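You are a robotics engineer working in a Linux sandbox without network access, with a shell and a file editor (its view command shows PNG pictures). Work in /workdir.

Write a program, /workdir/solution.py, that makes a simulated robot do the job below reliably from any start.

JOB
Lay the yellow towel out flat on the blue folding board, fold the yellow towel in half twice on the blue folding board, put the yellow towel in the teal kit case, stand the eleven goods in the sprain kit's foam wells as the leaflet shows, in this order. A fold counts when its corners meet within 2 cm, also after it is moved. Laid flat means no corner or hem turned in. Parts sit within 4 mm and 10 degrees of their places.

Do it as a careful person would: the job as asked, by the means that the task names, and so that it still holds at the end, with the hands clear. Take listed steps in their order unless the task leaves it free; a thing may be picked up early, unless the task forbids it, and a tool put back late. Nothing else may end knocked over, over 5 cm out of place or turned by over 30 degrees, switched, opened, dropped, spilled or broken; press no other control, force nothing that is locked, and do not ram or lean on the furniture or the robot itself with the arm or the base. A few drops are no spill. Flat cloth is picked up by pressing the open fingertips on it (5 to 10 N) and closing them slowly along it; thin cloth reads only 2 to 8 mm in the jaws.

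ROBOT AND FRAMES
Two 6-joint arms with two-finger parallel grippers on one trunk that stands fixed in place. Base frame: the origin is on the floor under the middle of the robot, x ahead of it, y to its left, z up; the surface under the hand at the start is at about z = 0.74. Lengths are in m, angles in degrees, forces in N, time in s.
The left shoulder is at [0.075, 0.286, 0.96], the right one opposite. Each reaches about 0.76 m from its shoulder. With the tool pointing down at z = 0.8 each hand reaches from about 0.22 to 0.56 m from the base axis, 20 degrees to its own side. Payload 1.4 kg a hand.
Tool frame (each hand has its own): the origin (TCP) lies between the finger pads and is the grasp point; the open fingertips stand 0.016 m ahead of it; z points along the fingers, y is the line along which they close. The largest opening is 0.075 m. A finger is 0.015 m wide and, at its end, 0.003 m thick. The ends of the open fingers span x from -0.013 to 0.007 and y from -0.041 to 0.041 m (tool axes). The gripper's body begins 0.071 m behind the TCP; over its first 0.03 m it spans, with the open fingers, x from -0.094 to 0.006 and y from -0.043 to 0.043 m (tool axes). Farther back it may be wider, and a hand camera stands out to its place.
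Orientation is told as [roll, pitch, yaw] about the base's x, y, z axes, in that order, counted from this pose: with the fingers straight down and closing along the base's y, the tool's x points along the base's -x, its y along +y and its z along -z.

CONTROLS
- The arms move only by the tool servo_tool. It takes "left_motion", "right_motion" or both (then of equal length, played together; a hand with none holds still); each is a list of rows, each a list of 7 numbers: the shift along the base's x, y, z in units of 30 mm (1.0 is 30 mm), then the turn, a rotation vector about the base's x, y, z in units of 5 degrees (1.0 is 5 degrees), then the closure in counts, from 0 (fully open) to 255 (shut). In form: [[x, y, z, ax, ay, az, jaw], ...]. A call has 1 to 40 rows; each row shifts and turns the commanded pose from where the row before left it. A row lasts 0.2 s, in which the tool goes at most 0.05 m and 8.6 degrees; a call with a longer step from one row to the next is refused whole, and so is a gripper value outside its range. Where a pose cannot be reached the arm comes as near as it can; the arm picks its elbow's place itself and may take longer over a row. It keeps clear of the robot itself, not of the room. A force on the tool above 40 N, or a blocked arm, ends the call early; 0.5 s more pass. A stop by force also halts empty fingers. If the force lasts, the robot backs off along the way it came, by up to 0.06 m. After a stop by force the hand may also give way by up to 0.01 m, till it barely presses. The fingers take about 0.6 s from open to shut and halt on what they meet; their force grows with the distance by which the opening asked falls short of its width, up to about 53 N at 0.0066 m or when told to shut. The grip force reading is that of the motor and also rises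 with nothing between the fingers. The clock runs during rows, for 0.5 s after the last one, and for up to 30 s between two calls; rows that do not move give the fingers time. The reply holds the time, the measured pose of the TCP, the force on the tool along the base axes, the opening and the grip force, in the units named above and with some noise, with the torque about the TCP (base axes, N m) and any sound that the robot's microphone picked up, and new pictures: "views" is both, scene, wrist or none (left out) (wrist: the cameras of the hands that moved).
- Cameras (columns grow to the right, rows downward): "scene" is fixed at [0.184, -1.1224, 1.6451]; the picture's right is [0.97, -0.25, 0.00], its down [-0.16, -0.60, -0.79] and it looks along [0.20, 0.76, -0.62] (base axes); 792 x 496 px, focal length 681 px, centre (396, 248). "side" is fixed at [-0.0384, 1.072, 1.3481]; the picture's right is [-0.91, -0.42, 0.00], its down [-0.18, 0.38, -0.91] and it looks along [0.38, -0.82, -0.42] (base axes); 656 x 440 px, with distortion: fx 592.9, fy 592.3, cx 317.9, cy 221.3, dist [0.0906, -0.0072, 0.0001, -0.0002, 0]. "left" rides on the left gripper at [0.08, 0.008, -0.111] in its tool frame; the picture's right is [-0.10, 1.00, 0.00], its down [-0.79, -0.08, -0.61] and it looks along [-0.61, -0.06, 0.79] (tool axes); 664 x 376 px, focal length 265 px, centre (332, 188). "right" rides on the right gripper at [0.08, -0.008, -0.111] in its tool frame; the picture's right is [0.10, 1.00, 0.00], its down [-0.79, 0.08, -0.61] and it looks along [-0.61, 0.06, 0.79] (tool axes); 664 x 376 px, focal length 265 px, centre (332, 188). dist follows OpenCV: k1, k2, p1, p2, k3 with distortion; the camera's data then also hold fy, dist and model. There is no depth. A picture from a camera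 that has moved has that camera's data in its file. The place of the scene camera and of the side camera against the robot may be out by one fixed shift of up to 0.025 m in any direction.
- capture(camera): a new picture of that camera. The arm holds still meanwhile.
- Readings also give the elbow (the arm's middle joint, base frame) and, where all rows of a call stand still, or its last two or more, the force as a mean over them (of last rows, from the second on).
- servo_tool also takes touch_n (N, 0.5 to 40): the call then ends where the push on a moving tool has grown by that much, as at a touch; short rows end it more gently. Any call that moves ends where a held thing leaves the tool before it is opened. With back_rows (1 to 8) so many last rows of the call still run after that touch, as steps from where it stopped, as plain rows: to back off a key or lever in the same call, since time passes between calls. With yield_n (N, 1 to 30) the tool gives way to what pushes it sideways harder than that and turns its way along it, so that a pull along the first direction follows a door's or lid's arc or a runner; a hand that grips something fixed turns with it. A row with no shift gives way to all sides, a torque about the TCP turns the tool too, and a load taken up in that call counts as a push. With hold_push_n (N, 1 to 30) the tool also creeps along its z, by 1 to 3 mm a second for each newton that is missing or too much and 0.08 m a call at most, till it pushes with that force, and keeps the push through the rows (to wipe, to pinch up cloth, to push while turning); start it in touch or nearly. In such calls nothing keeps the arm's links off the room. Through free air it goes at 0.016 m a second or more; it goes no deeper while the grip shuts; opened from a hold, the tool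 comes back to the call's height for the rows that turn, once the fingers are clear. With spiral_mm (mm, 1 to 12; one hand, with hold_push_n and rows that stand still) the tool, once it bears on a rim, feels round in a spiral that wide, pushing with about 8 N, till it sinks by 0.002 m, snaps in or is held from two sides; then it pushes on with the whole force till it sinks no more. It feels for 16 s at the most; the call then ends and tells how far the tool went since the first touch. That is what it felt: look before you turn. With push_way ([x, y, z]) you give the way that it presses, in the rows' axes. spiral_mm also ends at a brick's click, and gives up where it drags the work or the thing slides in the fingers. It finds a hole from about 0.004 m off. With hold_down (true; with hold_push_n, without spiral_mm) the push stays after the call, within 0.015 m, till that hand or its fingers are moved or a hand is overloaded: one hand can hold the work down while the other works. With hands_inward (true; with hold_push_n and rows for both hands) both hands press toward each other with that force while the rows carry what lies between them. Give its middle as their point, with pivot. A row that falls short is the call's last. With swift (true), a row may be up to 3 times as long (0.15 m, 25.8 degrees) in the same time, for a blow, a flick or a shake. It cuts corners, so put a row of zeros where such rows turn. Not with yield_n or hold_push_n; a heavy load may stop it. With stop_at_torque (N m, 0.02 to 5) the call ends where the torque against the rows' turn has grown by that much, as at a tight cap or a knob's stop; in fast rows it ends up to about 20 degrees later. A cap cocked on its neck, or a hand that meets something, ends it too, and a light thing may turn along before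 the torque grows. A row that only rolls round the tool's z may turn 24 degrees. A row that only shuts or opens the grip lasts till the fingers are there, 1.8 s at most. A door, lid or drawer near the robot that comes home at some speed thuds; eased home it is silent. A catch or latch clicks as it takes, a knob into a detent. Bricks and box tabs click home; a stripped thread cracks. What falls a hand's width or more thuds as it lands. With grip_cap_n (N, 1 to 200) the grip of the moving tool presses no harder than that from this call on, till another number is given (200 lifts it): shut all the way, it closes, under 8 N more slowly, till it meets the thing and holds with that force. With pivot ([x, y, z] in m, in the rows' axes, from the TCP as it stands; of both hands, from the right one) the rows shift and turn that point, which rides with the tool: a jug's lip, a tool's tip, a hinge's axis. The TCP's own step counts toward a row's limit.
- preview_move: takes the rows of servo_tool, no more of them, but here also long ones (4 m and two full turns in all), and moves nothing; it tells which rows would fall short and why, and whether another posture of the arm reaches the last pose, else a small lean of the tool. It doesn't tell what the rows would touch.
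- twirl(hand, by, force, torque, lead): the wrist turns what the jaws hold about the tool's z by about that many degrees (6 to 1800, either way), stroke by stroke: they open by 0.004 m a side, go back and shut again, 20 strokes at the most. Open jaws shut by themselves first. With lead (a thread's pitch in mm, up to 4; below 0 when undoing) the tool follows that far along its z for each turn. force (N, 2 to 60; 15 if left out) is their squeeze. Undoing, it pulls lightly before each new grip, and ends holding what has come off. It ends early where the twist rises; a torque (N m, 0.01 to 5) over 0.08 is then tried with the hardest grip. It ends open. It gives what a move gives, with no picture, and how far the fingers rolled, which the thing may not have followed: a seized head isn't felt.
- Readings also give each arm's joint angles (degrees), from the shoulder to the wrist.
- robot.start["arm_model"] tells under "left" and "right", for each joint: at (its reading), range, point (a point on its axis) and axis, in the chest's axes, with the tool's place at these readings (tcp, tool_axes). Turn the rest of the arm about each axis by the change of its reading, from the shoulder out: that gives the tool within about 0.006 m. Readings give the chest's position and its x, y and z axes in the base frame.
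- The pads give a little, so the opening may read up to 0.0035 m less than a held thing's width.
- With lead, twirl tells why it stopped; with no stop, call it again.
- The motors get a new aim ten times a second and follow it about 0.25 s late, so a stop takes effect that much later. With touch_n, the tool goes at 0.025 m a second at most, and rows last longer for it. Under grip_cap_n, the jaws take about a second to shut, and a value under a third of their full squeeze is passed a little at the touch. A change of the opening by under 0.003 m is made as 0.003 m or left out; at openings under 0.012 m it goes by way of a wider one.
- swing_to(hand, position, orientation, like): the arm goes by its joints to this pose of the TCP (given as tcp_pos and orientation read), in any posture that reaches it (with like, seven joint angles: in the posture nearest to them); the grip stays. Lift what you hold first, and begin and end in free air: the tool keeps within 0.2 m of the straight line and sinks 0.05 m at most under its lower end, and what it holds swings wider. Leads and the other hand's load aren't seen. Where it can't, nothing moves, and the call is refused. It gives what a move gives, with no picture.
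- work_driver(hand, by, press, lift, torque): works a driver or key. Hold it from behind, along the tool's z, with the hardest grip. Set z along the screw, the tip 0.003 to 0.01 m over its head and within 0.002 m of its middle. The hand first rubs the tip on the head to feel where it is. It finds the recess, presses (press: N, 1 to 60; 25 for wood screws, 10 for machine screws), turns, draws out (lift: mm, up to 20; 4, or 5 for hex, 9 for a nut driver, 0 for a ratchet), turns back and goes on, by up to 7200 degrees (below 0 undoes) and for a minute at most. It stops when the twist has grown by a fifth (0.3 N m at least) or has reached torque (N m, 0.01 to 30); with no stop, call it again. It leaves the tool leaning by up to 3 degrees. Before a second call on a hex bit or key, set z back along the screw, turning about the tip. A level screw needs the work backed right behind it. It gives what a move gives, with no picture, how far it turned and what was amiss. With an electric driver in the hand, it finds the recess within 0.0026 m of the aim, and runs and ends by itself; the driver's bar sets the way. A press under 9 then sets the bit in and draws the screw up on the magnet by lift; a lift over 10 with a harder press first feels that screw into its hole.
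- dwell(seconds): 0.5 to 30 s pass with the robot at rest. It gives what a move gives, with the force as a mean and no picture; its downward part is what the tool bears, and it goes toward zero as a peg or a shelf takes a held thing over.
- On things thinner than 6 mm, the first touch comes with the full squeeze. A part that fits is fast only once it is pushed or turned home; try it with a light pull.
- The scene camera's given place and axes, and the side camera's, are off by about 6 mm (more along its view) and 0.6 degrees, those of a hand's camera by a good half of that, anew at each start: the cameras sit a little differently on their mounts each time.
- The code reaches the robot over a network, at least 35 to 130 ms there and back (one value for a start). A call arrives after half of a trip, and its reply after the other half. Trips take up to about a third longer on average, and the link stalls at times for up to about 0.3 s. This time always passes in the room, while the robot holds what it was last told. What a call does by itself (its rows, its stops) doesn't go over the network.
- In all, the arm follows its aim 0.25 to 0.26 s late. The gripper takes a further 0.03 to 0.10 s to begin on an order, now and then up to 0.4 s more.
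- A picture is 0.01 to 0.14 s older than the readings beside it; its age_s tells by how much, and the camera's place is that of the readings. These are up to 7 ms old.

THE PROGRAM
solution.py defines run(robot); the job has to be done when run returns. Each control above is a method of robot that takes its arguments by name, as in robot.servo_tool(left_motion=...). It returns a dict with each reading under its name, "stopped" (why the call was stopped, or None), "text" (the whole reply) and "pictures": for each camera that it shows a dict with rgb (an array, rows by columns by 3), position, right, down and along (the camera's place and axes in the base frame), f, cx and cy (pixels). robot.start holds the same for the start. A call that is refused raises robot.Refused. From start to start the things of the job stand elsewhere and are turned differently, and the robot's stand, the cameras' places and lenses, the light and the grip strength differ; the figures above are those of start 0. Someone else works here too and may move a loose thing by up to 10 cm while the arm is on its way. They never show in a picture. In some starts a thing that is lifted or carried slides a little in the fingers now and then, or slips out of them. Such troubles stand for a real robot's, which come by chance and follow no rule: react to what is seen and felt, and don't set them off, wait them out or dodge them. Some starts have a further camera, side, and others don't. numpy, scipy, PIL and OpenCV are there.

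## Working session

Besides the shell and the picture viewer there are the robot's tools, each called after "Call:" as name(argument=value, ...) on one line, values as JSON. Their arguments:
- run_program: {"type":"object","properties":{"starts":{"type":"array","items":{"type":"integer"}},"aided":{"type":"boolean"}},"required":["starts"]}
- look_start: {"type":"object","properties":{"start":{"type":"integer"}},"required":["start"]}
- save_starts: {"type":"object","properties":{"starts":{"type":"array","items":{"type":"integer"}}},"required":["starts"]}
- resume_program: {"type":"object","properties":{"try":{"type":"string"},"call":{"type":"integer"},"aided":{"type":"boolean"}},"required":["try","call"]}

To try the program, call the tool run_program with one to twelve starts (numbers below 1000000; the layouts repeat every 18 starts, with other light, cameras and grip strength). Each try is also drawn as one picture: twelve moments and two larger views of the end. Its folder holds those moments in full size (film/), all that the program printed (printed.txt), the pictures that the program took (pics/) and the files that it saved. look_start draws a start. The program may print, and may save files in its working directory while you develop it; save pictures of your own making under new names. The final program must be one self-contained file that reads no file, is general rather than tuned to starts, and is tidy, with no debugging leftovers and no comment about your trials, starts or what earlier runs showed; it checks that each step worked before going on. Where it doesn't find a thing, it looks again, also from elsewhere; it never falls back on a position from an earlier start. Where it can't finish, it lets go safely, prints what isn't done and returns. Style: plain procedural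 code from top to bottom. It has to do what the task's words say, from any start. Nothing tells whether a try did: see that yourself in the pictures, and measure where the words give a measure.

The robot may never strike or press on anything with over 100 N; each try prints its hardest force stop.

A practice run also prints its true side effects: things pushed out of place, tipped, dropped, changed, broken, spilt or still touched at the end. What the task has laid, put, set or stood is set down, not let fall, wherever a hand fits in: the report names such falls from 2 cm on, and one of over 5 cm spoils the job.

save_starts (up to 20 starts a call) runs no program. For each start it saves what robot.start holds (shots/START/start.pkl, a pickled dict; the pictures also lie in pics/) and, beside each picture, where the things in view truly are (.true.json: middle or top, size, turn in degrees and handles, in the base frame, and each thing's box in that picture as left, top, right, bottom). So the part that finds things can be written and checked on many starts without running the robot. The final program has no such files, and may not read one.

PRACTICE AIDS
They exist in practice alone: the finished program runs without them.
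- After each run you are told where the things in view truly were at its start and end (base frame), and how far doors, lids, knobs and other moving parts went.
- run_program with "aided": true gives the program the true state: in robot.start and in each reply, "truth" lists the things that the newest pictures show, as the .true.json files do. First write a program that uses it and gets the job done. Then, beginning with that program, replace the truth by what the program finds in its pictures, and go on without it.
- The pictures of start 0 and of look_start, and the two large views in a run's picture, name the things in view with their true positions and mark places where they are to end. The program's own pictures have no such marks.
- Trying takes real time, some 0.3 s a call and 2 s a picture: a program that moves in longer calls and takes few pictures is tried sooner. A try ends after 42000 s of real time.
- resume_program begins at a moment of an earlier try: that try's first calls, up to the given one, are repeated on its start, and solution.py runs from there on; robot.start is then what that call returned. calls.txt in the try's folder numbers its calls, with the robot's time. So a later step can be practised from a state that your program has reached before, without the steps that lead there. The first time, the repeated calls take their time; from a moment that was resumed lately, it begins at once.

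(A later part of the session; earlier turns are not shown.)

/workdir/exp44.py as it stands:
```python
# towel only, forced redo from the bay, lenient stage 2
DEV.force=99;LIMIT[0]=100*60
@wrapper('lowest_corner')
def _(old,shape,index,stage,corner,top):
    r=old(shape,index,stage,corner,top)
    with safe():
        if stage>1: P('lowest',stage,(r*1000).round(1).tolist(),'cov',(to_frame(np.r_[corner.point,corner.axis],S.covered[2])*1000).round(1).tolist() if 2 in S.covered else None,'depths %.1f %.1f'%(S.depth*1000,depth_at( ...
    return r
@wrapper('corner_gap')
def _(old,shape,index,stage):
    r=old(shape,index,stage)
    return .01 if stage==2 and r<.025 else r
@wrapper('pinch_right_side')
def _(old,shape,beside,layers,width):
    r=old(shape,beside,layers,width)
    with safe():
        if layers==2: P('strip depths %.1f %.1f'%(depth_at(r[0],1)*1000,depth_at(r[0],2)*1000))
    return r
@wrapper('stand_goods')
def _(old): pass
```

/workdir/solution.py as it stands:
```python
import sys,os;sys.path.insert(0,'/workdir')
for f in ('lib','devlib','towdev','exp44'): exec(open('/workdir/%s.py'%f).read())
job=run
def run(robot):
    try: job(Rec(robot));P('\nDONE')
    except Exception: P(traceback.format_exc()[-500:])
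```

Call:
run_program(starts=[220,221,222,223,224,225,226,227,228,229,230,231], aided=true)

```text
start 220: the program ran to its end; ended at 2328 s after 1011 calls; force stops 0; side effects: none; picture: runs/045_start220/film.png
truly, at the start (base frame, m): yellow towel middle [0.395, 0.272, 0.763], its own corners [[0.387, 0.357, 0.749], [0.334, 0.247, 0.749], [0.462, 0.127, 0.749], [0.454, 0.323, 0.749]], 46% lying open; blue folding board top [0.405, 0.25, 0.746], turned -90.0 degrees; teal kit case top [0.306, -0.077, 0.744], turned -92.0 degrees; teal kit case middle [0.369, -0.079, 0.752], turned -92.0 degrees; beige crepe bandage middle [0.325, -0.295, 0.765], turned 122.0 degrees; beige crepe bandage middle [0.508, -0.339, 0.765], turned -109.0 degrees; blue spray can middle [0.382, -0.46, 0.785], turned -139.0 degrees; green balm jar middle [0.579, -0.245, 0.76], turned 69.0 degrees; white strapping roll middle [0.578, -0.456, 0.752], turned -117.0 degrees; white strapping roll middle [0.403, -0.375, 0.752], turned 60.0 degrees; red plaster box middle [0.239, -0.337, 0.767], turned 135.0 degrees; pink saline vial middle [0.337, -0.406, 0.766], turned 150.0 degrees; pink saline vial middle [0.277, -0.49, 0.766], turned -40.0 degrees; pink saline vial middle [0.662, -0.318, 0.766], turned 133.0 degrees; pink saline vial middle [0.643, -0.359, 0.766], turned 125.0 degrees
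truly, at the end (base frame, m): yellow towel middle [0.422, 0.221, 0.749], its own corners [[0.284, 0.081, 0.749], [0.567, 0.081, 0.751], [0.57, 0.352, 0.749], [0.276, 0.359, 0.749]], 100% lying open; blue folding board top [0.405, 0.25, 0.746], turned -90.0 degrees; teal kit case top [0.306, -0.077, 0.744], turned -92.0 degrees; teal kit case middle [0.369, -0.079, 0.752], turned -92.0 degrees; beige crepe bandage middle [0.325, -0.295, 0.765], turned 122.0 degrees; beige crepe bandage middle [0.508, -0.339, 0.765], turned -109.0 degrees; blue spray can middle [0.382, -0.46, 0.785], turned -139.0 degrees; green balm jar middle [0.579, -0.245, 0.76], turned 69.0 degrees; white strapping roll middle [0.578, -0.456, 0.752], turned -117.0 degrees; white strapping roll middle [0.403, -0.375, 0.752], turned 60.0 degrees; red plaster box middle [0.239, -0.337, 0.767], turned 135.0 degrees; pink saline vial middle [0.337, -0.406, 0.766], turned 150.0 degrees; pink saline vial middle [0.277, -0.49, 0.766], turned -40.0 degrees; pink saline vial middle [0.662, -0.318, 0.766], turned 133.0 degrees; pink saline vial middle [0.643, -0.359, 0.766], turned 125.0 degrees
   call 34 stopped: stopped in row 37 (left hand): the held thing left the tool; the commanded pose is now the measured one
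   call 204 stopped: stopped in row 3 (right hand): the arm was blocked (hand on something outside); the commanded pose is now the measured one
   call 507 stopped: stopped in row 6 (left hand): the held thing left the tool; the commanded pose is now the measured one
Not done: folding the towel and putting it in the case and standing the goods in their wells (dev time).

start 221: the program ran to its end; ended at 2203 s after 968 calls; force stops 0; side effects: none; picture: runs/045_start221/film.png
truly, at the start (base frame, m): yellow towel middle [0.378, 0.231, 0.763], its own corners [[0.373, 0.321, 0.749], [0.329, 0.204, 0.749], [0.368, 0.112, 0.772], [0.458, 0.285, 0.749]], 34% lying open; blue folding board top [0.405, 0.2, 0.746], turned -90.0 degrees; teal kit case top [0.312, -0.127, 0.744], turned -90.0 degrees; teal kit case middle [0.375, -0.127, 0.752], turned -90.0 degrees; beige crepe bandage middle [0.223, -0.321, 0.765], turned 98.0 degrees; beige crepe bandage middle [0.442, -0.366, 0.765], turned -90.0 degrees; blue spray can middle [0.548, -0.344, 0.785], turned -57.0 degrees; green balm jar middle [0.308, -0.521, 0.76], turned 176.0 degrees; white strapping roll middle [0.318, -0.329, 0.752], turned -147.0 degrees; white strapping roll middle [0.393, -0.298, 0.752], turned -165.0 degrees; red plaster box middle [0.549, -0.423, 0.767], turned -6.0 degrees; pink saline vial middle [0.255, -0.459, 0.766], turned -81.0 degrees; pink saline vial middle [0.497, -0.354, 0.766], turned 143.0 degrees; pink saline vial middle [0.583, -0.271, 0.766], turned -25.0 degrees; pink saline vial middle [0.632, -0.263, 0.766], turned 38.0 degrees
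truly, at the end (base frame, m): yellow towel middle [0.307, -0.129, 0.757], its own corners [[0.365, -0.063, 0.747], [0.372, -0.063, 0.765], [0.374, -0.051, 0.763], [0.366, -0.062, 0.753]], 26% lying open; blue folding board top [0.405, 0.2, 0.746], turned -90.0 degrees; teal kit case top [0.312, -0.127, 0.744], turned -90.0 degrees; teal kit case middle [0.375, -0.127, 0.752], turned -90.0 degrees; beige crepe bandage middle [0.223, -0.321, 0.765], turned 98.0 degrees; beige crepe bandage middle [0.442, -0.366, 0.765], turned -90.0 degrees; blue spray can middle [0.548, -0.344, 0.785], turned -57.0 degrees; green balm jar middle [0.308, -0.521, 0.76], turned 176.0 degrees; white strapping roll middle [0.318, -0.329, 0.752], turned -147.0 degrees; white strapping roll middle [0.393, -0.298, 0.752], turned -165.0 degrees; red plaster box middle [0.549, -0.423, 0.767], turned -6.0 degrees; pink saline vial middle [0.255, -0.459, 0.766], turned -81.0 degrees; pink saline vial middle [0.497, -0.354, 0.766], turned 143.0 degrees; pink saline vial middle [0.583, -0.271, 0.766], turned -25.0 degrees; pink saline vial middle [0.632, -0.263, 0.766], turned 38.0 degrees
Not done: folding the towel and putting it in the case and standing the goods in their wells (dev time).

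start 222: the program ran to its end; ended at 2230 s after 1038 calls; force stops 0; side effects: none; picture: runs/045_start222/film.png
truly, at the start (base frame, m): yellow towel middle [0.496, 0.319, 0.767], its own corners [[0.468, 0.394, 0.749], [0.47, 0.284, 0.749], [0.556, 0.2, 0.796], [0.539, 0.406, 0.749]], 37% lying open; blue folding board top [0.455, 0.3, 0.746], turned -90.0 degrees; teal kit case top [0.424, -0.032, 0.744], turned -90.0 degrees; teal kit case middle [0.487, -0.032, 0.752], turned -90.0 degrees; beige crepe bandage middle [0.486, -0.387, 0.765], turned 67.0 degrees; beige crepe bandage middle [0.61, -0.195, 0.765], turned -18.0 degrees; blue spray can middle [0.571, -0.401, 0.785], turned -25.0 degrees; green balm jar middle [0.379, -0.392, 0.76], turned 169.0 degrees; white strapping roll middle [0.435, -0.207, 0.752], turned -123.0 degrees; white strapping roll middle [0.338, -0.23, 0.752], turned -73.0 degrees; red plaster box middle [0.603, -0.313, 0.767], turned 149.0 degrees; pink saline vial middle [0.314, -0.359, 0.766], turned 30.0 degrees; pink saline vial middle [0.506, -0.25, 0.766], turned -140.0 degrees; pink saline vial middle [0.53, -0.301, 0.766], turned -74.0 degrees; pink saline vial middle [0.427, -0.281, 0.766], turned 111.0 degrees
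truly, at the end (base frame, m): yellow towel middle [0.467, 0.264, 0.751], its own corners [[0.58, 0.425, 0.752], [0.541, 0.171, 0.749], [0.368, 0.094, 0.751], [0.308, 0.387, 0.749]], 93% lying open; blue folding board top [0.455, 0.3, 0.746], turned -90.0 degrees; teal kit case top [0.424, -0.032, 0.744], turned -90.0 degrees; teal kit case middle [0.487, -0.032, 0.752], turned -90.0 degrees; beige crepe bandage middle [0.486, -0.387, 0.765], turned 67.0 degrees; beige crepe bandage middle [0.61, -0.195, 0.765], turned -18.0 degrees; blue spray can middle [0.571, -0.401, 0.785], turned -25.0 degrees; green balm jar middle [0.379, -0.392, 0.76], turned 169.0 degrees; white strapping roll middle [0.435, -0.207, 0.752], turned -123.0 degrees; white strapping roll middle [0.338, -0.23, 0.752], turned -73.0 degrees; red plaster box middle [0.603, -0.313, 0.767], turned 149.0 degrees; pink saline vial middle [0.314, -0.359, 0.766], turned 30.0 degrees; pink saline vial middle [0.506, -0.25, 0.766], turned -140.0 degrees; pink saline vial middle [0.53, -0.301, 0.766], turned -74.0 degrees; pink saline vial middle [0.427, -0.281, 0.766], turned 111.0 degrees
   call 458 stopped: stopped in row 4 (left hand): the held thing left the tool; the commanded pose is now the measured one
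   call 465 stopped: stopped in row 4 (left hand): the held thing left the tool; the commanded pose is now the measured one
   call 798 stopped: stopped in row 4 (left hand): the held thing left the tool; the commanded pose is now the measured one
Not done: folding the towel and putting it in the case and standing the goods in their wells (dev time).

start 223: the program ran to its end; ended at 2200 s after 950 calls; force stops 0; side effects: none; picture: runs/045_start223/film.png
truly, at the start (base frame, m): yellow towel middle [0.38, 0.325, 0.766], its own corners [[0.336, 0.399, 0.749], [0.36, 0.285, 0.748], [0.507, 0.227, 0.749], [0.407, 0.405, 0.749]], 41% lying open; blue folding board top [0.355, 0.35, 0.746], turned -90.0 degrees; teal kit case top [0.284, 0.028, 0.744], turned -90.0 degrees; teal kit case middle [0.347, 0.028, 0.752], turned -90.0 degrees; beige crepe bandage middle [0.25, -0.212, 0.765], turned -116.0 degrees; beige crepe bandage middle [0.402, -0.32, 0.765], turned -118.0 degrees; blue spray can middle [0.465, -0.296, 0.785], turned 175.0 degrees; green balm jar middle [0.314, -0.315, 0.76], turned 150.0 degrees; white strapping roll middle [0.436, -0.15, 0.752], turned 137.0 degrees; white strapping roll middle [0.214, -0.31, 0.752], turned -73.0 degrees; red plaster box middle [0.566, -0.17, 0.767], turned 71.0 degrees; pink saline vial middle [0.293, -0.134, 0.766], turned 149.0 degrees; pink saline vial middle [0.59, -0.059, 0.766], turned -1.0 degrees; pink saline vial middle [0.511, -0.292, 0.766], turned 131.0 degrees; pink saline vial middle [0.512, -0.169, 0.766], turned -13.0 degrees
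truly, at the end (base frame, m): yellow towel middle [0.404, 0.295, 0.753], its own corners [[0.528, 0.436, 0.749], [0.237, 0.403, 0.758], [0.313, 0.142, 0.749], [0.518, 0.167, 0.75]], 86% lying open; blue folding board top [0.355, 0.35, 0.746], turned -90.0 degrees; teal kit case top [0.284, 0.028, 0.744], turned -90.0 degrees; teal kit case middle [0.347, 0.028, 0.752], turned -90.0 degrees; beige crepe bandage middle [0.25, -0.212, 0.765], turned -116.0 degrees; beige crepe bandage middle [0.402, -0.32, 0.765], turned -118.0 degrees; blue spray can middle [0.465, -0.296, 0.785], turned 175.0 degrees; green balm jar middle [0.314, -0.315, 0.76], turned 150.0 degrees; white strapping roll middle [0.436, -0.15, 0.752], turned 137.0 degrees; white strapping roll middle [0.214, -0.31, 0.752], turned -73.0 degrees; red plaster box middle [0.566, -0.17, 0.767], turned 71.0 degrees; pink saline vial middle [0.293, -0.134, 0.766], turned 149.0 degrees; pink saline vial middle [0.59, -0.059, 0.766], turned -1.0 degrees; pink saline vial middle [0.511, -0.292, 0.766], turned 131.0 degrees; pink saline vial middle [0.512, -0.169, 0.766], turned -13.0 degrees
   call 780 stopped: stopped in row 3 (left hand): the held thing left the tool; the commanded pose is now the measured one
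   call 893 stopped: stopped in row 3 (left hand): the held thing left the tool; the commanded pose is now the measured one
Not done: folding the towel and putting it in the case and standing the goods in their wells (dev time).

start 224: the program ran to its end; ended at 2196 s after 977 calls; force stops 0; side effects: none; picture: runs/045_start224/film.png
truly, at the start (base frame, m): yellow towel middle [0.353, 0.254, 0.764], its own corners [[0.352, 0.348, 0.749], [0.3, 0.232, 0.749], [0.345, 0.116, 0.749], [0.429, 0.313, 0.749]], 34% lying open; blue folding board top [0.355, 0.25, 0.746], turned -90.0 degrees; teal kit case top [0.275, -0.091, 0.744], turned -89.0 degrees; teal kit case middle [0.337, -0.09, 0.752], turned -89.0 degrees; beige crepe bandage middle [0.226, -0.282, 0.765], turned -110.0 degrees; beige crepe bandage middle [0.297, -0.349, 0.765], turned -16.0 degrees; blue spray can middle [0.568, -0.32, 0.785], turned -39.0 degrees; green balm jar middle [0.461, -0.493, 0.76], turned 81.0 degrees; white strapping roll middle [0.334, -0.453, 0.752], turned 60.0 degrees; white strapping roll middle [0.401, -0.396, 0.752], turned 0.0 degrees; red plaster box middle [0.465, -0.293, 0.767], turned 28.0 degrees; pink saline vial middle [0.318, -0.246, 0.766], turned -135.0 degrees; pink saline vial middle [0.4, -0.255, 0.766], turned 14.0 degrees; pink saline vial middle [0.528, -0.235, 0.766], turned 1.0 degrees; pink saline vial middle [0.25, -0.485, 0.766], turned 96.0 degrees
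truly, at the end (base frame, m): yellow towel middle [0.441, 0.247, 0.756], its own corners [[0.515, 0.356, 0.759], [0.479, 0.097, 0.754], [0.529, 0.345, 0.75], [0.251, 0.307, 0.769]], 48% lying open; blue folding board top [0.355, 0.25, 0.746], turned -90.0 degrees; teal kit case top [0.275, -0.091, 0.744], turned -89.0 degrees; teal kit case middle [0.337, -0.09, 0.752], turned -89.0 degrees; beige crepe bandage middle [0.226, -0.282, 0.765], turned -110.0 degrees; beige crepe bandage middle [0.297, -0.349, 0.765], turned -16.0 degrees; blue spray can middle [0.568, -0.32, 0.785], turned -39.0 degrees; green balm jar middle [0.461, -0.493, 0.76], turned 81.0 degrees; white strapping roll middle [0.334, -0.453, 0.752], turned 60.0 degrees; white strapping roll middle [0.401, -0.396, 0.752], turned 0.0 degrees; red plaster box middle [0.465, -0.293, 0.767], turned 28.0 degrees; pink saline vial middle [0.318, -0.246, 0.766], turned -135.0 degrees; pink saline vial middle [0.4, -0.255, 0.766], turned 14.0 degrees; pink saline vial middle [0.528, -0.235, 0.766], turned 1.0 degrees; pink saline vial middle [0.25, -0.485, 0.766], turned 96.0 degrees
   call 137 stopped: stopped in row 5 (left hand): the held thing left the tool; the commanded pose is now the measured one
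   call 205 stopped: stopped in row 5 (left hand): the held thing left the tool; the commanded pose is now the measured one
   call 396 stopped: stopped in row 13 (left hand): the held thing left the tool; the commanded pose is now the measured one
   call 807 stopped: stopped in row 5 (left hand): the held thing left the tool; the commanded pose is now the measured one
Not done: folding the towel and putting it in the case and standing the goods in their wells (dev time).

start 225: the program ran to its end; ended at 2404 s after 1094 calls; force stops 0; side effects: none; picture: runs/045_start225/film.png
truly, at the start (base frame, m): yellow towel middle [0.484, 0.253, 0.764], its own corners [[0.482, 0.336, 0.749], [0.431, 0.223, 0.749], [0.489, 0.122, 0.753], [0.547, 0.31, 0.749]], 35% lying open; teal kit case top [0.365, -0.081, 0.744], turned -89.0 degrees; teal kit case middle [0.427, -0.08, 0.752], turned -89.0 degrees; beige crepe bandage middle [0.284, -0.276, 0.765], turned -137.0 degrees; beige crepe bandage middle [0.505, -0.276, 0.765], turned -102.0 degrees; blue spray can middle [0.666, -0.255, 0.785], turned 173.0 degrees; green balm jar middle [0.397, -0.31, 0.76], turned 124.0 degrees; white strapping roll middle [0.585, -0.311, 0.752], turned 12.0 degrees; white strapping roll middle [0.593, -0.402, 0.752], turned 104.0 degrees; red plaster box middle [0.724, -0.347, 0.767], turned -92.0 degrees; pink saline vial middle [0.688, -0.06, 0.766], turned -113.0 degrees; pink saline vial middle [0.564, -0.257, 0.766], turned 85.0 degrees; pink saline vial middle [0.656, -0.126, 0.766], turned 51.0 degrees; pink saline vial middle [0.526, -0.397, 0.766], turned -16.0 degrees
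truly, at the end (base frame, m): yellow towel middle [0.444, 0.264, 0.749], its own corners [[0.601, 0.141, 0.749], [0.314, 0.116, 0.759], [0.285, 0.391, 0.751], [0.579, 0.409, 0.749]], 100% lying open; blue folding board top [0.455, 0.3, 0.746], turned -90.0 degrees; teal kit case top [0.365, -0.081, 0.744], turned -89.0 degrees; teal kit case middle [0.427, -0.08, 0.752], turned -89.0 degrees; beige crepe bandage middle [0.284, -0.276, 0.765], turned -137.0 degrees; beige crepe bandage middle [0.505, -0.276, 0.765], turned -102.0 degrees; blue spray can middle [0.666, -0.255, 0.785], turned 173.0 degrees; green balm jar middle [0.397, -0.31, 0.76], turned 124.0 degrees; white strapping roll middle [0.585, -0.311, 0.752], turned 12.0 degrees; white strapping roll middle [0.593, -0.402, 0.752], turned 104.0 degrees; red plaster box middle [0.724, -0.347, 0.767], turned -92.0 degrees; pink saline vial middle [0.688, -0.06, 0.766], turned -113.0 degrees; pink saline vial middle [0.564, -0.257, 0.766], turned 85.0 degrees; pink saline vial middle [0.656, -0.126, 0.766], turned 51.0 degrees; pink saline vial middle [0.526, -0.397, 0.766], turned -16.0 degrees
   call 928 stopped: stopped in row 5 (left hand): the held thing left the tool; the commanded pose is now the measured one
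Not done: folding the towel and putting it in the case and standing the goods in their wells (dev time).

start 226: the program ran to its end; ended at 2158 s after 969 calls; force stops 0; side effects: none; picture: runs/045_start226/film.png
truly, at the start (base frame, m): yellow towel middle [0.434, 0.375, 0.764], its own corners [[0.446, 0.458, 0.749], [0.378, 0.359, 0.748], [0.427, 0.231, 0.765], [0.513, 0.412, 0.75]], 40% lying open; blue folding board top [0.455, 0.35, 0.746], turned -90.0 degrees; teal kit case top [0.391, 0.009, 0.744], turned -92.0 degrees; teal kit case middle [0.453, 0.007, 0.752], turned -92.0 degrees; beige crepe bandage middle [0.329, -0.176, 0.765], turned -111.0 degrees; beige crepe bandage middle [0.737, -0.314, 0.765], turned -101.0 degrees; blue spray can middle [0.495, -0.386, 0.785], turned 24.0 degrees; green balm jar middle [0.537, -0.314, 0.76], turned -156.0 degrees; white strapping roll middle [0.42, -0.219, 0.752], turned -122.0 degrees; white strapping roll middle [0.343, -0.346, 0.752], turned 118.0 degrees; red plaster box middle [0.573, -0.155, 0.767], turned -109.0 degrees; pink saline vial middle [0.486, -0.174, 0.766], turned -161.0 degrees; pink saline vial middle [0.58, -0.253, 0.766], turned -77.0 degrees; pink saline vial middle [0.398, -0.281, 0.766], turned -13.0 degrees; pink saline vial middle [0.597, -0.301, 0.766], turned 36.0 degrees
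truly, at the end (base frame, m): yellow towel middle [0.423, 0.319, 0.749], its own corners [[0.565, 0.176, 0.758], [0.556, 0.471, 0.755], [0.28, 0.465, 0.749], [0.293, 0.168, 0.758]], 100% lying open; blue folding board top [0.455, 0.35, 0.746], turned -90.0 degrees; teal kit case top [0.391, 0.009, 0.744], turned -92.0 degrees; teal kit case middle [0.453, 0.007, 0.752], turned -92.0 degrees; beige crepe bandage middle [0.329, -0.176, 0.765], turned -111.0 degrees; beige crepe bandage middle [0.737, -0.314, 0.765], turned -101.0 degrees; blue spray can middle [0.495, -0.386, 0.785], turned 24.0 degrees; green balm jar middle [0.537, -0.314, 0.76], turned -156.0 degrees; white strapping roll middle [0.42, -0.219, 0.752], turned -122.0 degrees; white strapping roll middle [0.343, -0.346, 0.752], turned 118.0 degrees; red plaster box middle [0.573, -0.155, 0.767], turned -109.0 degrees; pink saline vial middle [0.486, -0.174, 0.766], turned -161.0 degrees; pink saline vial middle [0.58, -0.253, 0.766], turned -77.0 degrees; pink saline vial middle [0.398, -0.281, 0.766], turned -13.0 degrees; pink saline vial middle [0.597, -0.301, 0.766], turned 36.0 degrees
   call 644 stopped: stopped in row 3 (left hand): the held thing left the tool; the commanded pose is now the measured one
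   call 784 stopped: stopped in row 4 (left hand): the held thing left the tool; the commanded pose is now the measured one
   call 788 stopped: stopped in row 8 (left hand): the held thing left the tool; the commanded pose is now the measured one
   call 911 stopped: stopped in row 4 (left hand): the held thing left the tool; the commanded pose is now the measured one
Not done: folding the towel and putting it in the case and standing the goods in their wells (dev time).

start 227: the program ran to its end; ended at 2374 s after 1031 calls; force stops 0; side effects: none; picture: runs/045_start227/film.png
truly, at the start (base frame, m): yellow towel middle [0.378, 0.362, 0.763], its own corners [[0.383, 0.45, 0.749], [0.322, 0.344, 0.748], [0.375, 0.213, 0.773], [0.442, 0.389, 0.749]], 41% lying open; blue folding board top [0.355, 0.3, 0.746], turned -90.0 degrees; teal kit case top [0.261, -0.03, 0.744], turned -92.0 degrees; teal kit case middle [0.324, -0.032, 0.752], turned -92.0 degrees; beige crepe bandage middle [0.218, -0.318, 0.765], turned 152.0 degrees; beige crepe bandage middle [0.558, -0.207, 0.765], turned -103.0 degrees; blue spray can middle [0.54, -0.282, 0.785], turned -133.0 degrees; green balm jar middle [0.22, -0.4, 0.76], turned -111.0 degrees; white strapping roll middle [0.323, -0.216, 0.752], turned 178.0 degrees; white strapping roll middle [0.356, -0.347, 0.752], turned 10.0 degrees; red plaster box middle [0.404, -0.249, 0.767], turned 78.0 degrees; pink saline vial middle [0.274, -0.325, 0.766], turned 89.0 degrees; pink saline vial middle [0.556, -0.356, 0.766], turned -94.0 degrees; pink saline vial middle [0.424, -0.206, 0.766], turned 92.0 degrees; pink saline vial middle [0.482, -0.22, 0.766], turned 152.0 degrees
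truly, at the end (base frame, m): yellow towel middle [0.401, 0.253, 0.754], its own corners [[0.339, 0.129, 0.754], [0.49, 0.138, 0.752], [0.522, 0.402, 0.752], [0.231, 0.356, 0.749]], 81% lying open; blue folding board top [0.355, 0.3, 0.746], turned -90.0 degrees; teal kit case top [0.261, -0.03, 0.744], turned -92.0 degrees; teal kit case middle [0.324, -0.032, 0.752], turned -92.0 degrees; beige crepe bandage middle [0.218, -0.318, 0.765], turned 152.0 degrees; beige crepe bandage middle [0.558, -0.207, 0.765], turned -103.0 degrees; blue spray can middle [0.54, -0.282, 0.785], turned -133.0 degrees; green balm jar middle [0.22, -0.4, 0.76], turned -111.0 degrees; white strapping roll middle [0.323, -0.216, 0.752], turned 178.0 degrees; white strapping roll middle [0.356, -0.347, 0.752], turned 10.0 degrees; red plaster box middle [0.404, -0.249, 0.767], turned 78.0 degrees; pink saline vial middle [0.274, -0.325, 0.766], turned 89.0 degrees; pink saline vial middle [0.556, -0.356, 0.766], turned -94.0 degrees; pink saline vial middle [0.424, -0.206, 0.766], turned 92.0 degrees; pink saline vial middle [0.482, -0.22, 0.766], turned 152.0 degrees
   call 153 stopped: stopped in row 4 (left hand): the held thing left the tool; the commanded pose is now the measured one
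Not done: folding the towel and putting it in the case and standing the goods in their wells (dev time).

start 228: the program ran to its end; ended at 2274 s after 1035 calls; force stops 0; side effects: none; picture: runs/045_start228/film.png
truly, at the start (base frame, m): yellow towel middle [0.428, 0.218, 0.764], its own corners [[0.422, 0.302, 0.749], [0.379, 0.187, 0.749], [0.433, 0.085, 0.76], [0.487, 0.279, 0.749]], 34% lying open; blue folding board top [0.405, 0.25, 0.746], turned -90.0 degrees; teal kit case top [0.353, -0.082, 0.744], turned -95.0 degrees; teal kit case middle [0.415, -0.088, 0.752], turned -95.0 degrees; beige crepe bandage middle [0.273, -0.335, 0.765], turned -30.0 degrees; beige crepe bandage middle [0.363, -0.347, 0.765], turned 2.0 degrees; blue spray can middle [0.586, -0.354, 0.785], turned 73.0 degrees; green balm jar middle [0.376, -0.271, 0.76], turned -166.0 degrees; white strapping roll middle [0.415, -0.428, 0.752], turned 14.0 degrees; white strapping roll middle [0.439, -0.279, 0.752], turned -84.0 degrees; red plaster box middle [0.281, -0.455, 0.767], turned 29.0 degrees; pink saline vial middle [0.497, -0.301, 0.766], turned 160.0 degrees; pink saline vial middle [0.64, -0.319, 0.766], turned 159.0 degrees; pink saline vial middle [0.27, -0.277, 0.766], turned 96.0 degrees; pink saline vial middle [0.49, -0.256, 0.766], turned -85.0 degrees
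truly, at the end (base frame, m): yellow towel middle [0.449, 0.218, 0.754], its own corners [[0.38, 0.235, 0.754], [0.295, 0.318, 0.765], [0.562, 0.363, 0.751], [0.529, 0.087, 0.768]], 70% lying open; blue folding board top [0.405, 0.25, 0.746], turned -90.0 degrees; teal kit case top [0.353, -0.082, 0.744], turned -95.0 degrees; teal kit case middle [0.415, -0.088, 0.752], turned -95.0 degrees; beige crepe bandage middle [0.273, -0.335, 0.765], turned -30.0 degrees; beige crepe bandage middle [0.363, -0.347, 0.765], turned 2.0 degrees; blue spray can middle [0.586, -0.354, 0.785], turned 73.0 degrees; green balm jar middle [0.376, -0.271, 0.76], turned -166.0 degrees; white strapping roll middle [0.415, -0.428, 0.752], turned 14.0 degrees; white strapping roll middle [0.439, -0.279, 0.752], turned -84.0 degrees; red plaster box middle [0.281, -0.455, 0.767], turned 29.0 degrees; pink saline vial middle [0.497, -0.301, 0.766], turned 160.0 degrees; pink saline vial middle [0.64, -0.319, 0.766], turned 159.0 degrees; pink saline vial middle [0.27, -0.277, 0.766], turned 96.0 degrees; pink saline vial middle [0.49, -0.256, 0.766], turned -85.0 degrees
   call 309 stopped: stopped in row 5 (left hand): the held thing left the tool; the commanded pose is now the measured one
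   call 702 stopped: stopped in row 4 (left hand): the held thing left the tool; the commanded pose is now the measured one
   call 836 stopped: stopped in row 5 (left hand): the held thing left the tool; the commanded pose is now the measured one
Not done: folding the towel and putting it in the case and standing the goods in their wells (dev time).

start 229: the program ran to its end; ended at 2185 s after 1011 calls; force stops 0; side effects: none; picture: runs/045_start229/film.png
truly, at the start (base frame, m): yellow towel middle [0.4, 0.268, 0.766], its own corners [[0.416, 0.35, 0.749], [0.349, 0.249, 0.748], [0.385, 0.146, 0.749], [0.476, 0.313, 0.75]], 37% lying open; blue folding board top [0.455, 0.25, 0.746], turned -90.0 degrees; teal kit case top [0.381, -0.102, 0.744], turned -87.0 degrees; teal kit case middle [0.443, -0.098, 0.752], turned -87.0 degrees; beige crepe bandage middle [0.428, -0.355, 0.765], turned 169.0 degrees; beige crepe bandage middle [0.336, -0.297, 0.765], turned -94.0 degrees; blue spray can middle [0.56, -0.351, 0.785], turned -151.0 degrees; green balm jar middle [0.295, -0.361, 0.76], turned -105.0 degrees; white strapping roll middle [0.42, -0.268, 0.752], turned -110.0 degrees; white strapping roll middle [0.518, -0.463, 0.752], turned -44.0 degrees; red plaster box middle [0.773, -0.393, 0.767], turned -15.0 degrees; pink saline vial middle [0.548, -0.252, 0.766], turned -74.0 degrees; pink saline vial middle [0.411, -0.426, 0.766], turned 146.0 degrees; pink saline vial middle [0.64, -0.323, 0.766], turned 37.0 degrees; pink saline vial middle [0.476, -0.298, 0.766], turned -127.0 degrees
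truly, at the end (base frame, m): yellow towel middle [0.448, 0.215, 0.751], its own corners [[0.579, 0.358, 0.75], [0.285, 0.335, 0.749], [0.336, 0.063, 0.749], [0.582, 0.087, 0.749]], 93% lying open; blue folding board top [0.455, 0.25, 0.746], turned -90.0 degrees; teal kit case top [0.381, -0.102, 0.744], turned -87.0 degrees; teal kit case middle [0.443, -0.098, 0.752], turned -87.0 degrees; beige crepe bandage middle [0.428, -0.355, 0.765], turned 169.0 degrees; beige crepe bandage middle [0.336, -0.297, 0.765], turned -94.0 degrees; blue spray can middle [0.56, -0.351, 0.785], turned -151.0 degrees; green balm jar middle [0.295, -0.361, 0.76], turned -105.0 degrees; white strapping roll middle [0.42, -0.268, 0.752], turned -110.0 degrees; white strapping roll middle [0.518, -0.463, 0.752], turned -44.0 degrees; red plaster box middle [0.773, -0.393, 0.767], turned -15.0 degrees; pink saline vial middle [0.548, -0.252, 0.766], turned -74.0 degrees; pink saline vial middle [0.411, -0.426, 0.766], turned 146.0 degrees; pink saline vial middle [0.64, -0.323, 0.766], turned 37.0 degrees; pink saline vial middle [0.476, -0.298, 0.766], turned -127.0 degrees
   call 605 stopped: stopped in row 4 (left hand): the held thing left the tool; the commanded pose is now the measured one
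Not done: folding the towel and putting it in the case and standing the goods in their wells (dev time).

start 230: the program ran to its end; ended at 2232 s after 1054 calls; force stops 0; side effects: none; picture: runs/045_start230/film.png
truly, at the start (base frame, m): yellow towel middle [0.513, 0.331, 0.762], its own corners [[0.508, 0.418, 0.749], [0.456, 0.305, 0.749], [0.606, 0.186, 0.749], [0.596, 0.384, 0.749]], 47% lying open; blue folding board top [0.455, 0.3, 0.746], turned -90.0 degrees; teal kit case top [0.396, -0.038, 0.744], turned -100.0 degrees; teal kit case middle [0.458, -0.049, 0.752], turned -100.0 degrees; beige crepe bandage middle [0.277, -0.23, 0.765], turned -90.0 degrees; beige crepe bandage middle [0.544, -0.308, 0.765], turned 160.0 degrees; blue spray can middle [0.62, -0.284, 0.785], turned -47.0 degrees; green balm jar middle [0.439, -0.439, 0.76], turned 28.0 degrees; white strapping roll middle [0.468, -0.229, 0.752], turned -80.0 degrees; white strapping roll middle [0.325, -0.32, 0.752], turned -125.0 degrees; red plaster box middle [0.532, -0.378, 0.767], turned 97.0 degrees; pink saline vial middle [0.553, -0.232, 0.766], turned 160.0 degrees; pink saline vial middle [0.364, -0.221, 0.766], turned -22.0 degrees; pink saline vial middle [0.415, -0.216, 0.766], turned -179.0 degrees; pink saline vial middle [0.476, -0.292, 0.766], turned 101.0 degrees
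truly, at the end (base frame, m): yellow towel middle [0.463, 0.222, 0.752], its own corners [[0.63, 0.312, 0.75], [0.342, 0.38, 0.754], [0.314, 0.157, 0.749], [0.592, 0.107, 0.749]], 86% lying open; blue folding board top [0.455, 0.3, 0.746], turned -90.0 degrees; teal kit case top [0.396, -0.038, 0.744], turned -100.0 degrees; teal kit case middle [0.458, -0.049, 0.752], turned -100.0 degrees; beige crepe bandage middle [0.277, -0.23, 0.765], turned -90.0 degrees; beige crepe bandage middle [0.544, -0.308, 0.765], turned 160.0 degrees; blue spray can middle [0.62, -0.284, 0.785], turned -47.0 degrees; green balm jar middle [0.439, -0.439, 0.76], turned 28.0 degrees; white strapping roll middle [0.468, -0.229, 0.752], turned -80.0 degrees; white strapping roll middle [0.325, -0.32, 0.752], turned -125.0 degrees; red plaster box middle [0.532, -0.378, 0.767], turned 97.0 degrees; pink saline vial middle [0.553, -0.232, 0.766], turned 160.0 degrees; pink saline vial middle [0.364, -0.221, 0.766], turned -22.0 degrees; pink saline vial middle [0.415, -0.216, 0.766], turned -179.0 degrees; pink saline vial middle [0.476, -0.292, 0.766], turned 101.0 degrees
Not done: folding the towel and putting it in the case and standing the goods in their wells (dev time).

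start 231: the program ran to its end; ended at 2272 s after 1039 calls; force stops 0; side effects: none; picture: runs/045_start231/film.png
truly, at the start (base frame, m): yellow towel middle [0.308, 0.282, 0.765], its own corners [[0.291, 0.38, 0.749], [0.263, 0.255, 0.749], [0.355, 0.172, 0.763], [0.352, 0.377, 0.749]], 36% lying open; blue folding board top [0.355, 0.3, 0.746], turned -90.0 degrees; teal kit case top [0.306, -0.038, 0.744], turned -89.0 degrees; teal kit case middle [0.369, -0.037, 0.752], turned -89.0 degrees; beige crepe bandage middle [0.45, -0.248, 0.765], turned 81.0 degrees; beige crepe bandage middle [0.236, -0.427, 0.765], turned 3.0 degrees; blue spray can middle [0.673, -0.307, 0.785], turned 80.0 degrees; green balm jar middle [0.31, -0.366, 0.76], turned 15.0 degrees; white strapping roll middle [0.592, -0.328, 0.752], turned -39.0 degrees; white strapping roll middle [0.309, -0.287, 0.752], turned 47.0 degrees; red plaster box middle [0.568, -0.234, 0.767], turned -89.0 degrees; pink saline vial middle [0.398, -0.203, 0.766], turned -97.0 degrees; pink saline vial middle [0.467, -0.367, 0.766], turned 115.0 degrees; pink saline vial middle [0.373, -0.437, 0.766], turned 175.0 degrees; pink saline vial middle [0.186, -0.257, 0.766], turned -180.0 degrees; leaflet middle [0.694, 0.048, 0.873], turned -82.0 degrees
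truly, at the end (base frame, m): yellow towel middle [0.316, 0.266, 0.759], its own corners [[0.377, 0.388, 0.767], [0.369, 0.373, 0.778], [0.292, 0.119, 0.78], [0.291, 0.133, 0.771]], 35% lying open; blue folding board top [0.355, 0.3, 0.746], turned -90.0 degrees; teal kit case top [0.306, -0.038, 0.744], turned -89.0 degrees; teal kit case middle [0.369, -0.037, 0.752], turned -89.0 degrees; beige crepe bandage middle [0.45, -0.248, 0.765], turned 81.0 degrees; beige crepe bandage middle [0.236, -0.427, 0.765], turned 3.0 degrees; blue spray can middle [0.673, -0.307, 0.785], turned 80.0 degrees; green balm jar middle [0.31, -0.366, 0.76], turned 15.0 degrees; white strapping roll middle [0.592, -0.328, 0.752], turned -39.0 degrees; white strapping roll middle [0.309, -0.287, 0.752], turned 47.0 degrees; red plaster box middle [0.568, -0.234, 0.767], turned -89.0 degrees; pink saline vial middle [0.398, -0.203, 0.766], turned -97.0 degrees; pink saline vial middle [0.467, -0.367, 0.766], turned 115.0 degrees; pink saline vial middle [0.373, -0.437, 0.766], turned 175.0 degrees; pink saline vial middle [0.186, -0.257, 0.766], turned -180.0 degrees
   call 420 stopped: stopped in row 5 (left hand): the held thing left the tool; the commanded pose is now the measured one
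Not done: folding the towel and putting it in the case and standing the goods in their wells (dev time).
```

```bash
cd /workdir; grep -c DEVERR runs/045_start*/dev.txt | tr '\n' ' '; echo; python3 tmp/u1.py 045
```

```text
runs/045_start220/dev.txt:0 runs/045_start221/dev.txt:0 runs/045_start222/dev.txt:0 runs/045_start223/dev.txt:0 runs/045_start224/dev.txt:0 runs/045_start225/dev.txt:0 runs/045_start226/dev.txt:0 runs/045_start227/dev.txt:0 runs/045_start228/dev.txt:0 runs/045_start229/dev.txt:0 runs/045_start230/dev.txt:0 runs/045_start231/dev.txt:0 
 220   8 len 279 R    8   22 | L  -16   12 || L0   16  -12  L2   11   -7  L3   11   -9  L3-L2    0   -2 gap 20
 220  17 len 297 R    8    9 | L    2    7 || L0   -6   -6  L2    3   14  L3   -7    5  L3-L2  -10  -10 gap 22
 220  24 len 297 R    7   12 | L   -4    9 || L0    2   -9  L2    8   -2  L3    3  -24  L3-L2   -5  -22 gap 24
 220  35 len 275 R   11   22 | L  -11    8
 220  49 len 296 R   13    8 | L    1    7 || L0   -1   -8  L2   -4    5  L3  -13  -15  L3-L2   -9  -19 gap 21
 220  55 len 276 R   19   14 | L   12    7 || L0  -13   -7  L2   -3    6  L3  -21   -5  L3-L2  -17  -10 gap 21
 221   6 len 299 R    5   13 | L   -3   10 || L0    1  -10  L2    1   -1  L3   -6  -18  L3-L2   -7  -17 gap 19
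 221  16 len 272 R    6   14 | L   -8   10
 221  17 len 254 R    6   16 | L   -9    9
 221  22 len 296 R   -3   13 | L   -4    7 || L0    2   -7  L2    0    8  L3    1   -8  L3-L2    0  -16 gap 16
 221  36 len 296 R   10   13 | L   -5    8 || L0    4   -9  L2    3    6  L3   -9   -4  L3-L2  -12  -10 gap 15
 221  45 len 298 R    2   16 | L   -6    8 || L0    6   -8  L2   -1    3  L3   -5  -15  L3-L2   -4  -18 gap 18
 221  53 len 296 R    3    6 | L   -3    5 || L0    1   -5  L2    1    7  L3   -2   -7  L3-L2   -3  -15 gap 14
 222   7 len 274 R   12   15 | L    1    8 || L0   -5   -8  L2  -10   -3  L3  -15  -10  L3-L2   -4   -7 gap 17
 222  14 len 297 R   -3    9 | L   -4    5 || L0    3   -6  L2    4   10  L3    7   -6  L3-L2    4  -16 gap 16
 222  23 len 273 R    0   11 | L    5    9 || L0   -5   -9  L2   -3   -1  L3   -1  -15  L3-L2    2  -14 gap 15
 222  29 len 275 R   19   15 | L    8   14
 222  34 len 299 R   10   13 | L   -8    6 || L0    6   -8  L2    2    5  L3    3   -8  L3-L2    1  -13 gap 13
 222  42 len 274 R    0   12 | L    1   11 || L0   -1  -11  L2   -9    9  L3   -8   -7  L3-L2    1  -16 gap 21
 222  54 len 297 R    7   12 | L   -4    6
 222  55 len 291 R   12    9 | L   -5    6 || L0    4   -6  L2   -2   15  L3  -10   -3  L3-L2   -7  -18 gap 21
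 223  14 len 297 R   24   17 | L   -2   12
 223  18 len 298 R    0   11 | L    4    4 || L0   -5   -6  L2    3   -9  L3    1  -23  L3-L2   -2  -14 gap 23
 223  25 len 278 R    7   21 | L   -5   11 || L0    6  -12  L2    9  -15  L3   -1  -17  L3-L2  -10   -2 gap 17
 223  35 len 296 R    7   10 | L   -6    9 || L0    5   -9  L2   -2    4  L3  -10  -10  L3-L2   -7  -14 gap 16
 223  44 len 296 R   11   10 | L   -2    9 || L0    0   -9  L2   -1   11  L3   -7    1  L3-L2   -6  -10 gap 20
 223  50 len 278 R    6   23 | L   -7   12 || L0    1  -13  L2    3   -2  L3   -5   -4  L3-L2   -8   -3 gap 13
 224   6 len 277 R    1   15 | L   -6    8 || L0    6   -8  L2   -1   -5  L3    4  -20  L3-L2    5  -15 gap 20
 224  18 len 275 R   10   16 | L    8    0
 224  22 len 260 R  -19  -19 | L    0    9
 224  33 len 276 R   12    8 | L    1    7 || L0   -1   -7  L2   -1   -8  L3   -6  -20  L3-L2   -5  -11 gap 20
 224  39 len 299 R    3   16 | L   -5    5 || L0    4   -5  L2   -3    1  L3   -4  -11  L3-L2   -1  -12 gap 12
 224  46 len 277 R    7   13 | L   -1    9 || L0    0   -8  L2   -1   -2  L3   -4  -18  L3-L2   -3  -16 gap 18
 224  53 len 277 R   -5   15 | L   -4    6 || L0    4   -6  L2    1    5  L3    5  -11  L3-L2    4  -16 gap 16
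 225   6 len 276 R   18   15 | L    4    9
 225  12 len 279 R   17   19 | L    3   11
 225  13 len 266 R   16   13 | L    4   11 || L0   -3  -11  L2    1    3  L3  -14  -13  L3-L2  -15  -16 gap 21
 225  26 len 277 R   13   17 | L    3    6 || L0   -3   -8  L2    7   -1  L3    4  -16  L3-L2   -3  -15 gap 16
 225  32 len 272 R    4   10 | L   -2   10
 225  36 len 293 R    6   16 | L   -3    8 || L0    3   -8  L2    4    5  L3   -3   -7  L3-L2   -7  -12 gap 13
 225  43 len 296 R    3    9 | L   -2    6 || L0    3   -6  L2    2    3  L3    3  -11  L3-L2    1  -14 gap 14
 225  50 len 275 R   14   16 | L   -8   11 || L0    7  -11  L2   -5    5  L3   -5  -13  L3-L2    1  -18 gap 20
 225  56 len 275 R    7   16 | L   -9   10 || L0    8  -10  L2    4    5  L3    2  -14  L3-L2   -2  -19 gap 19
 226   5 len 275 R    5   14 | L   -3   12 || L0    1  -11  L2    1    2  L3   -3  -11  L3-L2   -4  -13 gap 13
 226  14 len 278 R    6   10 | L    0    8 || L0    1   -8  L2    0    2  L3   -5  -16  L3-L2   -5  -18 gap 18
 226  22 len 296 R    2   12 | L   -5   10 || L0    1  -10  L2    1    4  L3   -2  -16  L3-L2   -3  -20 gap 20
 226  28 len 297 R   -2   14 | L   -7    9 || L0    2  -10  L2    1    8  L3    0   -9  L3-L2   -1  -17 gap 18
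 226  34 len 272 R   -1    8 | L    5   10 || L0   -4   -9  L2   -8    8  L3   -3   -9  L3-L2    4  -17 gap 17
 226  42 len 294 R   -1   10 | L   -1    9 || L0    0   -9  L2   -3   13  L3   -1    4  L3-L2    2   -9 gap 22
 226  49 len 297 R    8   17 | L   -9    9 || L0    7  -10  L2    2   -1  L3    8  -11  L3-L2    6  -10 gap 13
 227   6 len 276 R   -1   11 | L   -5    9 || L0    5  -10  L2    7   -2  L3    4  -14  L3-L2   -3  -12 gap 14
 227  13 len 298 R    2   11 | L   -2    3 || L0    2   -4  L2    5   -4  L3    1  -17  L3-L2   -4  -13 gap 17
 227  34 len 293 R   10   11 | L   -8    9 || L0    5  -10  L2    2   -3  L3    2  -14  L3-L2    0  -11 gap 14
 227  48 len 298 R   17   13 | L    4    8 || L0   -6   -8  L2    4   -2  L3   -7  -12  L3-L2  -11  -11 gap 15
 227  54 len 276 R  -11   12 | L   -7    7 || L0    7   -7  L2    0   -3  L3    9  -15  L3-L2    9  -12 gap 17
 228   8 len 274 R   10   17 | L   -2   11
 228  18 len 274 R    1   15 | L   -8   12 || L0    8  -12  L2   -5    0  L3   -4  -18  L3-L2    1  -18 gap 18
 228  27 len 296 R   12   15 | L   -2    8
 228  35 len 297 R   -4   12 | L   -2    6 || L0    1   -6  L2    2    3  L3    1  -19  L3-L2   -1  -22 gap 22
 228  41 len 277 R   11   18 | L   -2    8 || L0    2   -9  L2   -4    2  L3  -12  -14  L3-L2   -8  -16 gap 18
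 228  48 len 296 R    8   13 | L   -6    9 || L0    6   -9  L2    6   -3  L3    1  -10  L3-L2   -5   -7 gap 10
 228  55 len 273 R   -5    8 | L   -3    7 || L0    3   -6  L2   -3    4  L3   -3   -9  L3-L2    1  -13 gap 12
 229  12 len 297 R   10   14 | L   -5    8
 229  13 len 285 R    5   10 | L   -5    9 || L0    6   -9  L2    0   -3  L3   -4  -10  L3-L2   -4   -7 gap 11
 229  20 len 297 R    4   12 | L   -4   11 || L0    3  -10  L2    3   -3  L3   -2  -16  L3-L2   -5  -13 gap 16
 229  26 len 279 R   18   19 | L    3   14 || L0   -4  -13  L2    5   12  L3  -11    0  L3-L2  -16  -13 gap 26
 229  32 len 271 R   -1   10 | L   -8    7 || L0    7   -7  L2    4    0  L3    5  -10  L3-L2    1  -10 gap 11
 229  43 len 277 R    4   14 | L   -3    7 || L0    2   -8  L2   -8    6  L3   -9   -6  L3-L2   -2  -13 gap 17
 229  53 len 296 R   11   16 | L   -4   10
 229  54 len 292 R   11   20 | L   -4   10 || L0    3  -10  L2   -3    5  L3   -4   -6  L3-L2   -1  -11 gap 16
 230  14 len 299 R    4   10 | L    5    3 || L0   -6   -4  L2   -1   11  L3   -7   -3  L3-L2   -6  -14 gap 15
 230  29 len 276 R    7   17 | L   -7   11 || L0    7  -13  L2    7   -1  L3    3   -4  L3-L2   -4   -2 gap 14
 230  37 len 296 R    7   11 | L   -6    6 || L0    2   -7  L2    0    2  L3   -6   -9  L3-L2   -6  -11 gap 12
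 230  43 len 274 R    3   12 | L  -15   10 || L0   16  -11  L2    9    3  L3    8   -8  L3-L2   -1  -11 gap 19
 230  49 len 297 R   12   16 | L   -5   10 || L0    2  -10  L2   -2    0  L3   -8   -7  L3-L2   -6   -7 gap 10
 230  55 len 299 R   14   18 | L   -5   12 || L0    5  -13  L2    3    1  L3   -3   -6  L3-L2   -6   -7 gap 14
 231   9 len 297 R   12   17 | L   -7   14
 231  10 len 289 R   10   18 | L   -7   14 || L0    5  -15  L2   -3   -3  L3   -7   -6  L3-L2   -4   -2 gap 15
 231  21 len 275 R    7   15 | L    3   11 || L0   -3  -11  L2    5   -1  L3   -8  -19  L3-L2  -13  -18 gap 21
 231  28 len 276 R    6   13 | L   -6   12 || L0    0  -12  L2    2    1  L3  -11   -3  L3-L2  -13   -4 gap 14
 231  34 len 296 R   10   19 | L  -11   11 || L0    9  -12  L2    8   -3  L3    3   -7  L3-L2   -6   -4 gap 15
 231  42 len 277 R    1   16 | L    0   12
 231  46 len 299 R    5   15 | L   -4    8 || L0    5   -8  L2   -1   -5  L3    3  -18  L3-L2    4  -13 gap 18
 231  52 len 278 R   13   15 | L   -2   11 || L0    0  -12  L2    6    2  L3   -3  -10  L3-L2   -9  -12 gap 14
[  6.4  12.9  -4.    8.7   2.3  -8.8   1.    2.   -3.1 -10.3  -3.8 -13. ]
[6.  3.8 3.5 2.7 4.4 2.4 4.3 5.4 6.2 6.5 5.2 4.4]
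```

```bash
cd /workdir; python3 tmp/q2.py 045 | tail -1; python3 tmp/q2.py 040 | tail -1; for d in runs/045_start*; do echo -n "${d: -3}: "; grep -E '^\[(L1|L2|L4|bay)|^stage|^MISSED' $d/dev.txt | sed -E 's/^\[(L1|L2|L4|bay).*/\1/; s/^stage ([0-9]) True/+/; s/^stage ([0-9]) False/-\1/; s/^MISSED.*/!/; s/L1/./' | tr -d '\n'; echo; done
```

```text
est(2,5)±(4,3) d3(3,-13)±(4,5) d2(1,13)±(5,6) tiperr(5,-5)±(2,1) pinch(2,-9)±(1,3) up(0,0)±(0,1) look(-1,3)±(4,2) down(1,3)±(2,4) goalerr(-5,1)±(4,3) rel(1,-2)±(1,3)
est(5,4)±(4,2) d3(1,-13)±(5,7) d2(-1,14)±(5,6) tiperr(4,-7)±(2,1) pinch(2,-9)±(1,2) up(0,0)±(0,1) look(0,3)±(5,3) down(1,5)±(2,7) goalerr(-2,0)±(4,3) rel(0,-1)±(1,3)
220: .!.!..L2+L4+bay-3-2.!...L2+L4+bay+-2..L2+L4+bay-3-2....L2-1!......L2+L4+bay-3-2.L2+L4-2-1
221: ...L2+L4+bay+-2.....L2+!L2-2-1..L2+L4+bay+-2.!.....L2+L4+bay+-2!...L2+L4+bay+-2...L2+L4+bay+-2!
222: ..!..L2+L4+bay+-2..L2+L4+bay-3-2..L2+L4+bay-3-2.L2-1..L2+L4+bay+-2!..L2+L4+bay+-2!.!.!...L2+!L2-2+L4+bay+-2
223: ..!....L2-1.L2+L4+bay-3-2..L2+L4+bay-3-2...L2+L4+bay+-2....L2+L4+bay+-2.L2+L4+bay+-2!.
224: ...L2+L4+bay-3-2.!.!..L2-1.L2-1.!.....L2+L4+bay-3-2.L2+L4+bay+-2..L2+L4+bay+-2..L2+L4+bay-3-2
225: ...L2-1!..L2+!L2-2+L4-2-1.!..!...L2+L4+bay+-2.L2-1.L2+L4+bay+-2..L2+L4+bay-3-2..L2+L4+bay-3-2.L2+L4+bay-3-2
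226: ..L2+L4+bay+-2..L2+L4+bay+-2...L2+L4+bay-3-2.L2+L4+bay+-2.L2+L4+bay-3-2!..L2+L4+bay+-2!..L2+L4+bay-3-2.
227: ...L2+L4+bay-3-2..L2+L4+bay+-2!.!.....!....L2+L4+bay+-2....!.....L2+L4+bay+-2.L2+L4+bay+-2
228: .!...L2-1!....L2+L4+bay+-2!.!..L2-1!..!..L2+L4+bay-3-2.L2+L4+bay-3-2..L2+L4+bay+-2..L2+L4+bay-3-2!.
229: ..!.!...L2+!L2-2+L4+bay+-2..L2+L4+bay-3-2.L2+L4-2-1..L2+L4+bay-3-2.!..L2+L4+bay+-2!.!...L2+!L2-2+L4+bay+-2
230: .!..!...L2+L4+bay+-2!.!..!...L2+L4+bay+-2...L2+L4+bay+-2.L2+L4+bay+-2.L2+L4+bay+-2.L2+L4+bay+-2
231: ....L2+!L2-2+L4+bay+-2!.....L2+L4+bay-3-2..L2+L4+bay+-2.L2+L4+bay+-2...L2-1.L2+L4+bay-3-2.L2+L4+bay-3-2!
```

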